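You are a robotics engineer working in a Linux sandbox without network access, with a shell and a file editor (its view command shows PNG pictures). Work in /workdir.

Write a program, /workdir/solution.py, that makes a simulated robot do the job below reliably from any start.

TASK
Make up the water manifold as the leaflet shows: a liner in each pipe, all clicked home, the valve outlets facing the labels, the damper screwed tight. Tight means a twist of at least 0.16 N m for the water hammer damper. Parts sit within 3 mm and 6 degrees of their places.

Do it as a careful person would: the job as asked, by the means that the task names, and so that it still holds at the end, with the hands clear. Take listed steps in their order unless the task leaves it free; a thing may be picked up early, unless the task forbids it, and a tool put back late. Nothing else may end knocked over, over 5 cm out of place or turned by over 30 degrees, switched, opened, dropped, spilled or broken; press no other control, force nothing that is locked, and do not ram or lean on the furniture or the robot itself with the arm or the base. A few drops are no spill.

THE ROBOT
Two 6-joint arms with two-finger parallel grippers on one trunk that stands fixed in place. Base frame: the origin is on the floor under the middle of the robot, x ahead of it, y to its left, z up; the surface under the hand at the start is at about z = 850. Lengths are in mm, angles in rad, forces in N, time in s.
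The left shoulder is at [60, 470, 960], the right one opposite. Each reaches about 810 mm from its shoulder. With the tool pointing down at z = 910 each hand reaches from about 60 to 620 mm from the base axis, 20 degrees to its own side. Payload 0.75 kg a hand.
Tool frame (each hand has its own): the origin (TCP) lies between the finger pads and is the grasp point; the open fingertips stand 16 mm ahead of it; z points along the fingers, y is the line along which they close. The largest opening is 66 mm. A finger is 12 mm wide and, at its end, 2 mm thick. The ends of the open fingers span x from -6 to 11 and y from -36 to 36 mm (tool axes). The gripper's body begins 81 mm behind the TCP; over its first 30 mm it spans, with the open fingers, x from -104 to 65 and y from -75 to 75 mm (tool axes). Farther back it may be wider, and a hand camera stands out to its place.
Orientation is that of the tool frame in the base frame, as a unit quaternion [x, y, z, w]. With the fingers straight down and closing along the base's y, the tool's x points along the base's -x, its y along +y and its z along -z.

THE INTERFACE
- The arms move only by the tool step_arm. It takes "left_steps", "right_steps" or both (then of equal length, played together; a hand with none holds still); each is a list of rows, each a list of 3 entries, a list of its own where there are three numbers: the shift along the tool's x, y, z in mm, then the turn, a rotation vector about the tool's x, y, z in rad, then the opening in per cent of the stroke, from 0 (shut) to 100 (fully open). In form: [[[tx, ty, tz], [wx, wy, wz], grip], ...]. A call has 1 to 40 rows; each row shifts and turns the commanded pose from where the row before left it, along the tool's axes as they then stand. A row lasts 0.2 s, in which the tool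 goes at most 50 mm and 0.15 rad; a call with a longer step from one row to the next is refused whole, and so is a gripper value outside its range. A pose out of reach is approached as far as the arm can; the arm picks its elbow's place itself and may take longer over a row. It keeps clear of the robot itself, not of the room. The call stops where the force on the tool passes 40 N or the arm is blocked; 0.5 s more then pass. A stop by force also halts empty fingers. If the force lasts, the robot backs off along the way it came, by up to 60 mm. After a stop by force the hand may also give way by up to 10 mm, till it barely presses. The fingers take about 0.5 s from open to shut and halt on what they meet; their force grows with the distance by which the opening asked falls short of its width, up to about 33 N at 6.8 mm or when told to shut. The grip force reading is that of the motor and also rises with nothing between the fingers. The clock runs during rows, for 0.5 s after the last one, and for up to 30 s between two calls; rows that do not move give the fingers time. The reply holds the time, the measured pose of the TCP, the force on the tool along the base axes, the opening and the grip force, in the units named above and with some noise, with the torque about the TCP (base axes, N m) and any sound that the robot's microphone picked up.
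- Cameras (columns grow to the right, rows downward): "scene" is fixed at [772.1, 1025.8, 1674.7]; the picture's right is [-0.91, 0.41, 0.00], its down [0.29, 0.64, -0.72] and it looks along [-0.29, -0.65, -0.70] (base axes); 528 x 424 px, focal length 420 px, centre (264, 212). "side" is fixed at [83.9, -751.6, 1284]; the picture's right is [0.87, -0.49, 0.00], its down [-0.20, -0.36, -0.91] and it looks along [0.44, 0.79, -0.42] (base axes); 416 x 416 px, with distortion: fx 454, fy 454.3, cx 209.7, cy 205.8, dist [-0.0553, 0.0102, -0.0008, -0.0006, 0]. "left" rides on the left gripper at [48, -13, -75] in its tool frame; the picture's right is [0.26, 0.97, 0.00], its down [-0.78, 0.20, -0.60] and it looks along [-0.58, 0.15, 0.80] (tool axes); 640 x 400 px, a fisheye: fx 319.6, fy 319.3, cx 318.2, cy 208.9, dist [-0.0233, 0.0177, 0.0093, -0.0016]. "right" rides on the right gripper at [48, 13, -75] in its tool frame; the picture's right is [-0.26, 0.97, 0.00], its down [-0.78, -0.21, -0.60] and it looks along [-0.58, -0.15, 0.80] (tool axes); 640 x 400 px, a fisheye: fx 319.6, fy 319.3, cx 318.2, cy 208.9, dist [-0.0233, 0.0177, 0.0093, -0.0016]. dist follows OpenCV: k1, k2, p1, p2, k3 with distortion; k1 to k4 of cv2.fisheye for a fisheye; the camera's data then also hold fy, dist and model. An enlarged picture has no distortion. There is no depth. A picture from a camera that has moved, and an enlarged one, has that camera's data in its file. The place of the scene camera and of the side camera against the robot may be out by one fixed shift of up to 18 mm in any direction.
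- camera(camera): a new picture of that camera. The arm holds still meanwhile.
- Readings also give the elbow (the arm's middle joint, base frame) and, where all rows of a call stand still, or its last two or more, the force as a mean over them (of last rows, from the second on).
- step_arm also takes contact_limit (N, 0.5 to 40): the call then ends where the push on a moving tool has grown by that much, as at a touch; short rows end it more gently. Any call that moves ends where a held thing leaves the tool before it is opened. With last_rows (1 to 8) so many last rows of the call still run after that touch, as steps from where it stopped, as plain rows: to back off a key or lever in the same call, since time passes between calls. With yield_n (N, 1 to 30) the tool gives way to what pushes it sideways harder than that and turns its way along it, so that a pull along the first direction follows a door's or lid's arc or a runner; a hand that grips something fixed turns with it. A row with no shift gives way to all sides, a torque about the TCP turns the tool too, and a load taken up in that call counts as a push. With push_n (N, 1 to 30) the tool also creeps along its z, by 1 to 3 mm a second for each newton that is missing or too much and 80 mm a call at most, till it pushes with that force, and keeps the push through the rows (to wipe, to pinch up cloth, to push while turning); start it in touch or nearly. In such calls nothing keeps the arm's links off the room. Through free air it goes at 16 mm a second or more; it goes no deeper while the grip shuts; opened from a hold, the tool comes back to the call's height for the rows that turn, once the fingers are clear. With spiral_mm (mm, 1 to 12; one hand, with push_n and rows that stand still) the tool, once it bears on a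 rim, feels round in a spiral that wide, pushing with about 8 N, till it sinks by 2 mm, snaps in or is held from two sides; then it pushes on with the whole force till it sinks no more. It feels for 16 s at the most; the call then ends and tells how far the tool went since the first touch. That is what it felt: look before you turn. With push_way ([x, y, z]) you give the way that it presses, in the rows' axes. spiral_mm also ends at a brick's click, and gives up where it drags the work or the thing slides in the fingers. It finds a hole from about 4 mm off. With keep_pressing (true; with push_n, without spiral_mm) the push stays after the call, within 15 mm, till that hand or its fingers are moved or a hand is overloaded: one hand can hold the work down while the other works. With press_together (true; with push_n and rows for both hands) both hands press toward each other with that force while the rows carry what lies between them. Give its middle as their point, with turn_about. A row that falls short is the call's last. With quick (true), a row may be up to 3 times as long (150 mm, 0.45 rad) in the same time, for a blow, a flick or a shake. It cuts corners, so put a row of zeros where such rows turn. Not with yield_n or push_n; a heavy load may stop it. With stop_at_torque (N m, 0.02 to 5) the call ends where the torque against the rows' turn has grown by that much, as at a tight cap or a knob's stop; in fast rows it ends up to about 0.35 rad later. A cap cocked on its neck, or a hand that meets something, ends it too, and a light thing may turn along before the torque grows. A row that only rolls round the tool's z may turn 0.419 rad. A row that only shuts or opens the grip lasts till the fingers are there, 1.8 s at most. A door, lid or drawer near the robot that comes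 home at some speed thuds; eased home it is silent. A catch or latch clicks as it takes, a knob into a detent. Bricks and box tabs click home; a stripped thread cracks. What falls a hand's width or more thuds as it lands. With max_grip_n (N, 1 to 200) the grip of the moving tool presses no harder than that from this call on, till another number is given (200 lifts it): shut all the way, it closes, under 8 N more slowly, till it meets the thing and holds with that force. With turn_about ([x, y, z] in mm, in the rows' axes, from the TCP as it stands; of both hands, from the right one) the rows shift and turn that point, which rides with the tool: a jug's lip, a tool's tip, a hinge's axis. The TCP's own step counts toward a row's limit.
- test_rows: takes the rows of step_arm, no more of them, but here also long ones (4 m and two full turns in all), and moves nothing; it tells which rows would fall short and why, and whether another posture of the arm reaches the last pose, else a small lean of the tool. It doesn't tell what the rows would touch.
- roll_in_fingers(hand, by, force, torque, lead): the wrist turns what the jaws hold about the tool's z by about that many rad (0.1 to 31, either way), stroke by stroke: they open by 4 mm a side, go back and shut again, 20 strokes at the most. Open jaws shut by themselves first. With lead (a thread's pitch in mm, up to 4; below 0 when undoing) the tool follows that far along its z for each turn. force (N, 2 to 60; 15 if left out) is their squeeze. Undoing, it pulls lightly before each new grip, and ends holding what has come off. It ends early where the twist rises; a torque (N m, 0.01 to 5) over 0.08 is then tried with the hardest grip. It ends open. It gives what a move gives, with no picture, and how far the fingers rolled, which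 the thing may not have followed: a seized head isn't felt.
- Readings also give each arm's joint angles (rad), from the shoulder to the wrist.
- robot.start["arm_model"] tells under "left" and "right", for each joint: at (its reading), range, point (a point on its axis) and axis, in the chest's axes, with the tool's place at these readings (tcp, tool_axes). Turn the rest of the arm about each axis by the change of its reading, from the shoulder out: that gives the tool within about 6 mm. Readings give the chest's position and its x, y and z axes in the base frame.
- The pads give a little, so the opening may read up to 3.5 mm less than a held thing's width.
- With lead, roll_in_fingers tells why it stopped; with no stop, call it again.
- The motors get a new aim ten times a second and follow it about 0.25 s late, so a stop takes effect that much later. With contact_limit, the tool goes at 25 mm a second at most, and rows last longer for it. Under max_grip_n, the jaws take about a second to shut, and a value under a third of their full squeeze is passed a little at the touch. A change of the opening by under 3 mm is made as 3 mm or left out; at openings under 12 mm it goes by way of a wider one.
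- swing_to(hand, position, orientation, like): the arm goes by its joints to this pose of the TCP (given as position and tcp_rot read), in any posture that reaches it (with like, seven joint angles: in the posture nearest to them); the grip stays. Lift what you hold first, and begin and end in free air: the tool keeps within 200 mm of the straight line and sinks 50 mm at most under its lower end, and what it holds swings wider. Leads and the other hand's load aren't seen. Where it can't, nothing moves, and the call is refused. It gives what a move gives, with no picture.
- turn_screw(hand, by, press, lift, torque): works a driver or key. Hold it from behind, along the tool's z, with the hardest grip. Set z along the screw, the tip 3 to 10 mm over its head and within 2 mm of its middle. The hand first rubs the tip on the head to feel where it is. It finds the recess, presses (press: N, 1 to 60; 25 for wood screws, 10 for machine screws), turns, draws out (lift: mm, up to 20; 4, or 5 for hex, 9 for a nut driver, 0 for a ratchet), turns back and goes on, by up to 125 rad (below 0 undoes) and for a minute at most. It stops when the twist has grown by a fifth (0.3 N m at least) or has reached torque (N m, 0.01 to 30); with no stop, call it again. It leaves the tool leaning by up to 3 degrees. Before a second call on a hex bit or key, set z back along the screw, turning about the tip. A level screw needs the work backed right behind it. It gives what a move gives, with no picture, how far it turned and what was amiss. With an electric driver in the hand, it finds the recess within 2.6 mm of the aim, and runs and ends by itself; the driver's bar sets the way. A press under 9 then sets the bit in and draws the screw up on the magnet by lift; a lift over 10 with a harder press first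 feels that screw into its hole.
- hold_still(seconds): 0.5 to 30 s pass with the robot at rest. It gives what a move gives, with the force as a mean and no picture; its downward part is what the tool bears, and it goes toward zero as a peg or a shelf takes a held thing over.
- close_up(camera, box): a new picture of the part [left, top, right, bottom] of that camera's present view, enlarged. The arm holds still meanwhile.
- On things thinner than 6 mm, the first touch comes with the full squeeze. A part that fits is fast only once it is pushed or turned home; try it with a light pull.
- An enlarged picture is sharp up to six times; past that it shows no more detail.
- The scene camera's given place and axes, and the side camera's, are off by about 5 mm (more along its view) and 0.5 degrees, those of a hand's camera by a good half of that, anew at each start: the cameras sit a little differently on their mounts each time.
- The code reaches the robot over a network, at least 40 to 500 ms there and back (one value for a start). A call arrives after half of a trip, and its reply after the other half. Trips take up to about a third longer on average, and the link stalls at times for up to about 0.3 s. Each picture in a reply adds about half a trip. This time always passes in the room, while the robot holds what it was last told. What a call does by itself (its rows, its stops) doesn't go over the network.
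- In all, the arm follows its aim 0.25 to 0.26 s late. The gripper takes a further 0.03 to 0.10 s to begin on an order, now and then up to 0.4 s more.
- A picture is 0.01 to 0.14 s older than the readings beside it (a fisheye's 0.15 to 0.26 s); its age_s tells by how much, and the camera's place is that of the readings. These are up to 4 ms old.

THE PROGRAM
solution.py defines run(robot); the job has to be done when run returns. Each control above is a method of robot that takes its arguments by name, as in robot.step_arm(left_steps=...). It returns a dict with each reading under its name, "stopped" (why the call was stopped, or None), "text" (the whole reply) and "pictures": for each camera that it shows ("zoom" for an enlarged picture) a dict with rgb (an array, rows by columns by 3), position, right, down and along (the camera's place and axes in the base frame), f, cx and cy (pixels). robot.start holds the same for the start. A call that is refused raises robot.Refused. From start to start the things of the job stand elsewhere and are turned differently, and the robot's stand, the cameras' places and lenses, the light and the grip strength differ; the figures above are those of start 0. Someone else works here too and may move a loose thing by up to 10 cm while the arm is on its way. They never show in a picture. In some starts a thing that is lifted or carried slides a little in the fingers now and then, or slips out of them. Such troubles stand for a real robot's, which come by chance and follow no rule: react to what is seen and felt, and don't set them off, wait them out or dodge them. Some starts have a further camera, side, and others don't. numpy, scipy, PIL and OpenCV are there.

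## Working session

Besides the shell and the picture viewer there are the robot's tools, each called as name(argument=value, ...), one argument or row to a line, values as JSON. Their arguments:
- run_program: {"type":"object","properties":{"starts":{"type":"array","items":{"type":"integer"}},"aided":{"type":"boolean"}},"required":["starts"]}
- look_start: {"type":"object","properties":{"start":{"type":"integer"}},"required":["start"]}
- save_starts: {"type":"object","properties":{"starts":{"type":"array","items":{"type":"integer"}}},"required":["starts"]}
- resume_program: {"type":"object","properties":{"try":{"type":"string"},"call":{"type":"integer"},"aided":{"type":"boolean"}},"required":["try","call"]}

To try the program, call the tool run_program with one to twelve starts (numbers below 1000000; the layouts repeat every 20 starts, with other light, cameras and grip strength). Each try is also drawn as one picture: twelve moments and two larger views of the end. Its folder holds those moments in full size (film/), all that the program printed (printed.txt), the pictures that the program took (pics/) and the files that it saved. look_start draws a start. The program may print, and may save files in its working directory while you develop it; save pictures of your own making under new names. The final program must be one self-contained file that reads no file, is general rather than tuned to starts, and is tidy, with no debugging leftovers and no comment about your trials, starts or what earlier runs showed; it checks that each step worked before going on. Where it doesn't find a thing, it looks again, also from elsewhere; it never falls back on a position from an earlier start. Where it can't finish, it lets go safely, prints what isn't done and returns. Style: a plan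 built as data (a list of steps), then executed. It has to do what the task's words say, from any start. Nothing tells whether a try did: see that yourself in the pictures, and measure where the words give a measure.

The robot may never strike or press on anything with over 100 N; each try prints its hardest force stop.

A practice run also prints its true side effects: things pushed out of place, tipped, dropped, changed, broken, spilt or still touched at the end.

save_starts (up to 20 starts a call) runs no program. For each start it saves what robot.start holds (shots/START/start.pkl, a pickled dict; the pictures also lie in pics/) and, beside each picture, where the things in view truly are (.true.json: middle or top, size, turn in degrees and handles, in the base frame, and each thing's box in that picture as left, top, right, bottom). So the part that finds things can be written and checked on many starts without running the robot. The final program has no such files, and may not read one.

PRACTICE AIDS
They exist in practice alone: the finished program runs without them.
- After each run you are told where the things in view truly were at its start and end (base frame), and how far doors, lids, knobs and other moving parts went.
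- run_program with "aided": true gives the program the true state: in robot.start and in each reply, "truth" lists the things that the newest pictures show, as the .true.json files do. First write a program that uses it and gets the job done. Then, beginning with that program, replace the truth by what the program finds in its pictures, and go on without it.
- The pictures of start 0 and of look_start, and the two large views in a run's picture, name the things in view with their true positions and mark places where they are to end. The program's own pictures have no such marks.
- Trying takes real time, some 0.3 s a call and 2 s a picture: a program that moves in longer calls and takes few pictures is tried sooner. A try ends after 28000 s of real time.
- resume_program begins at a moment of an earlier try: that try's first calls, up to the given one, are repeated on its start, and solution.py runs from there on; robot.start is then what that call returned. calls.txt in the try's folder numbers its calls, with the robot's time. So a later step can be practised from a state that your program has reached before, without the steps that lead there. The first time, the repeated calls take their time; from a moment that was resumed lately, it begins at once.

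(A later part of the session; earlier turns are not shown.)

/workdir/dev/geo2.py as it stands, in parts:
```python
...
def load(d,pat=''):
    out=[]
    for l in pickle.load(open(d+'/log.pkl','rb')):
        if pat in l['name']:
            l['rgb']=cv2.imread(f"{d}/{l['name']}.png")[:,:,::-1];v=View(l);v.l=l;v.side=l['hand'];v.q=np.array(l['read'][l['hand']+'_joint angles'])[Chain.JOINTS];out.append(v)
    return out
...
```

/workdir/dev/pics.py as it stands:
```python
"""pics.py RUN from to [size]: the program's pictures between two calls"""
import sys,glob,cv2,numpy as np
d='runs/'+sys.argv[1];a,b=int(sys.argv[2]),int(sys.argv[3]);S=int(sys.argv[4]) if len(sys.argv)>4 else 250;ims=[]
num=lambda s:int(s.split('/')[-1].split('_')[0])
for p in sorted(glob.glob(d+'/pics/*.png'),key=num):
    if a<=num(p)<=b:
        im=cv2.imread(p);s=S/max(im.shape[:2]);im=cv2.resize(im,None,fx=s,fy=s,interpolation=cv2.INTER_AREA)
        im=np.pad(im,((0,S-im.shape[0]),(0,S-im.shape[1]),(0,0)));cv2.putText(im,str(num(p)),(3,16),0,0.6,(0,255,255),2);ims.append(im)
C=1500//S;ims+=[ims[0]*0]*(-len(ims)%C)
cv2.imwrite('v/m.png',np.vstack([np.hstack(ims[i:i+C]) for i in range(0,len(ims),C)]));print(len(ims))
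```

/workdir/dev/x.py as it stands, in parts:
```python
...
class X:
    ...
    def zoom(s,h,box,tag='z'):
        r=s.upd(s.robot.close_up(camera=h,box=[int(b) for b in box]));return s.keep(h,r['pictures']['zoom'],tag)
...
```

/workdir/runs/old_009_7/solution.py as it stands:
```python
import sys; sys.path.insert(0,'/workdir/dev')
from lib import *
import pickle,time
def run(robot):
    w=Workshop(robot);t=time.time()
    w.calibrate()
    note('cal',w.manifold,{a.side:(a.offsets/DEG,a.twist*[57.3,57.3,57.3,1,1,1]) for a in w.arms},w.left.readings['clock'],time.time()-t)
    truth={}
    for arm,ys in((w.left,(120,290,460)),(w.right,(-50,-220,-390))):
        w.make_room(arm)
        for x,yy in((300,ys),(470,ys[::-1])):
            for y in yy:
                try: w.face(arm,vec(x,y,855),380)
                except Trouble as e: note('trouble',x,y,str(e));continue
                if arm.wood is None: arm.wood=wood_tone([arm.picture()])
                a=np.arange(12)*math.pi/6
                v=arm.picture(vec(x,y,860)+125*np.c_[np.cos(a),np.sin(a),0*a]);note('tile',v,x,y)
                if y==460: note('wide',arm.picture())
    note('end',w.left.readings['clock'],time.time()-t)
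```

View /workdir/v/dampers.png

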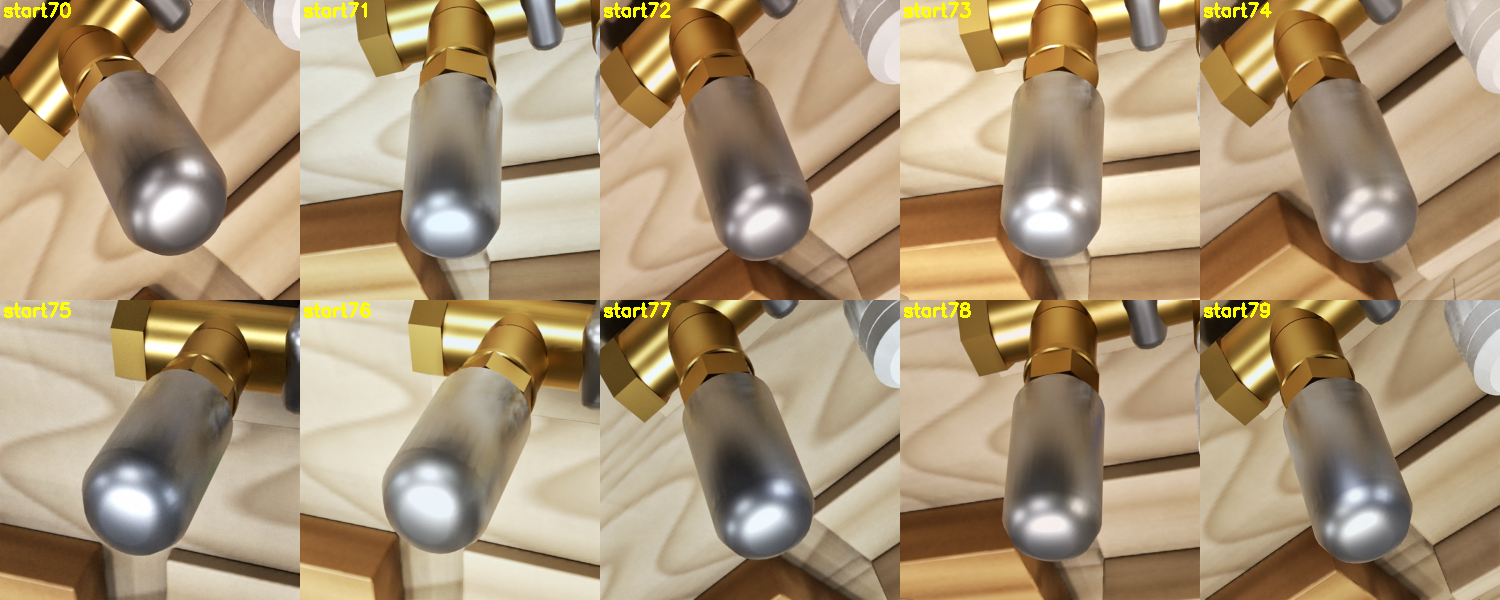

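View /workdir/v/m.png

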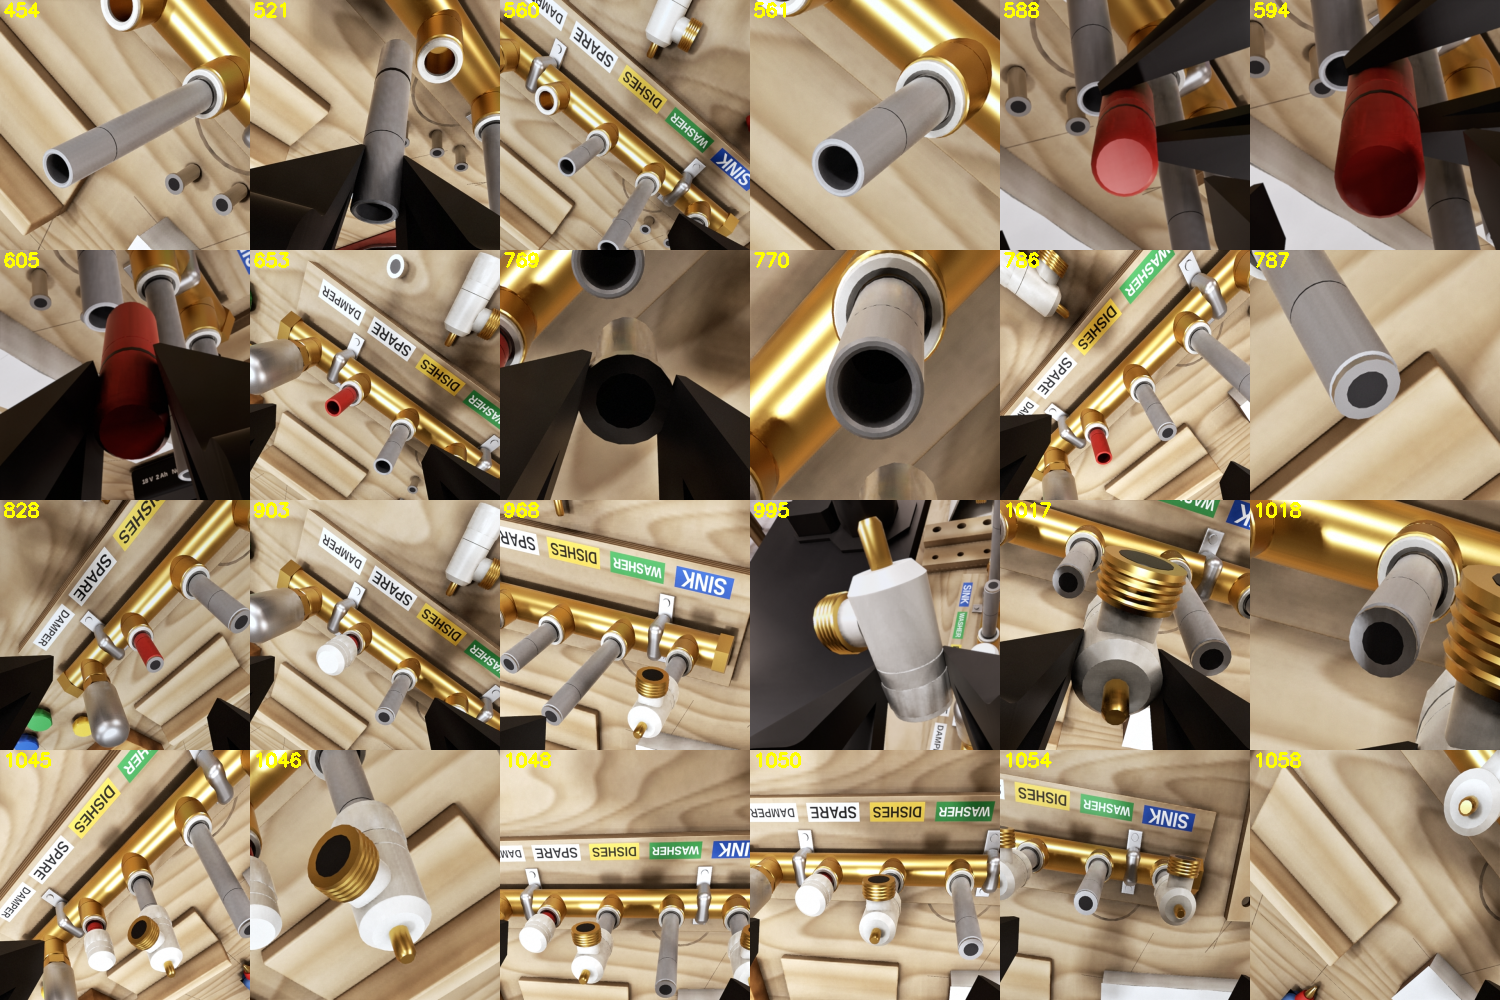

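```bash
cd /workdir && cmp solution.py runs/041_start79/solution.py && echo same file; python3 - <<'E'
import glob,json,numpy as np
d='runs/040_start65';num=lambda s:int(s.split('/')[-1].split('_')[0])
r=[]
for p in sorted(glob.glob(d+'/pics/*zoom.json'),key=num):
    c=json.load(open(p))
    if 600<num(p)<1000 and c['position'][1]<-20: r.append((num(p),[int(x) for x in c['position']]))
print(r)
E
```

```text
same file
[(724, [249, -362, 1027]), (728, [247, -361, 969]), (733, [243, -362, 974]), (735, [360, -107, 1099]), (790, [288, -170, 1029]), (797, [288, -172, 970]), (806, [413, -336, 1022]), (814, [413, -338, 972]), (824, [413, -336, 979]), (827, [364, -102, 1104]), (835, [261, -33, 1143]), (845, [267, -45, 1122]), (902, [367, -110, 1100]), (910, [260, -33, 1152]), (921, [266, -45, 1124]), (952, [206, -217, 1227]), (954, [305, -161, 1161]), (956, [286, -172, 1020]), (959, [285, -175, 969]), (969, [284, -176, 979]), (971, [363, -99, 1106]), (979, [260, -30, 1147]), (987, [264, -43, 1128])]
```

```bash
cd /workdir && python3 dev/pics.py 040_start65 790 835 250
```

```text
12
```

View /workdir/v/m.png

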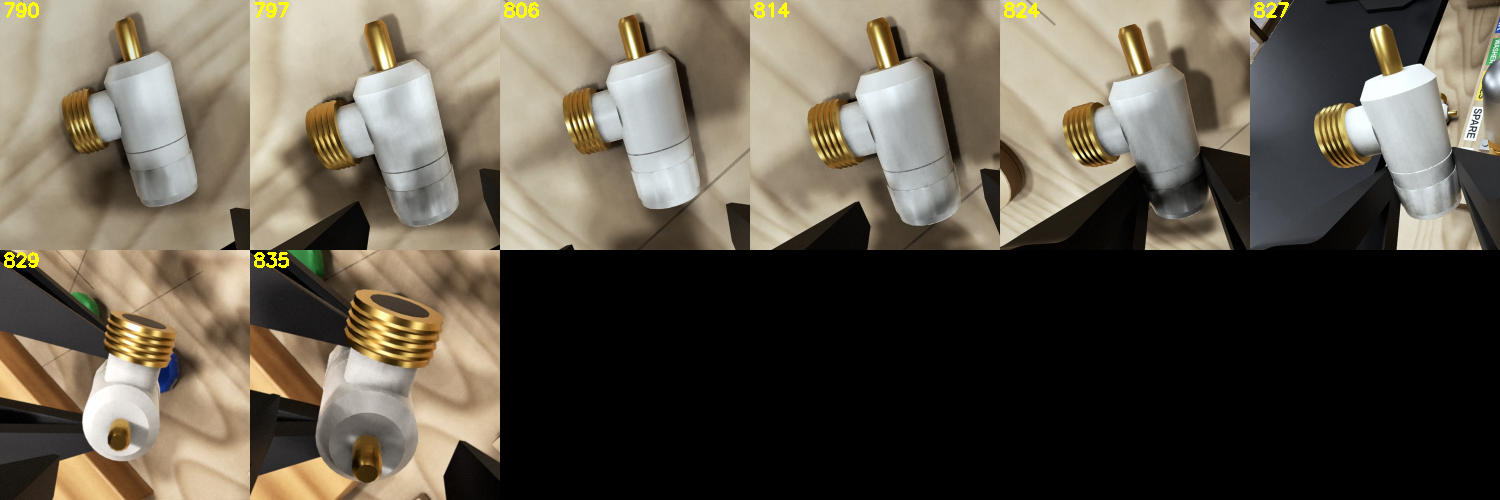

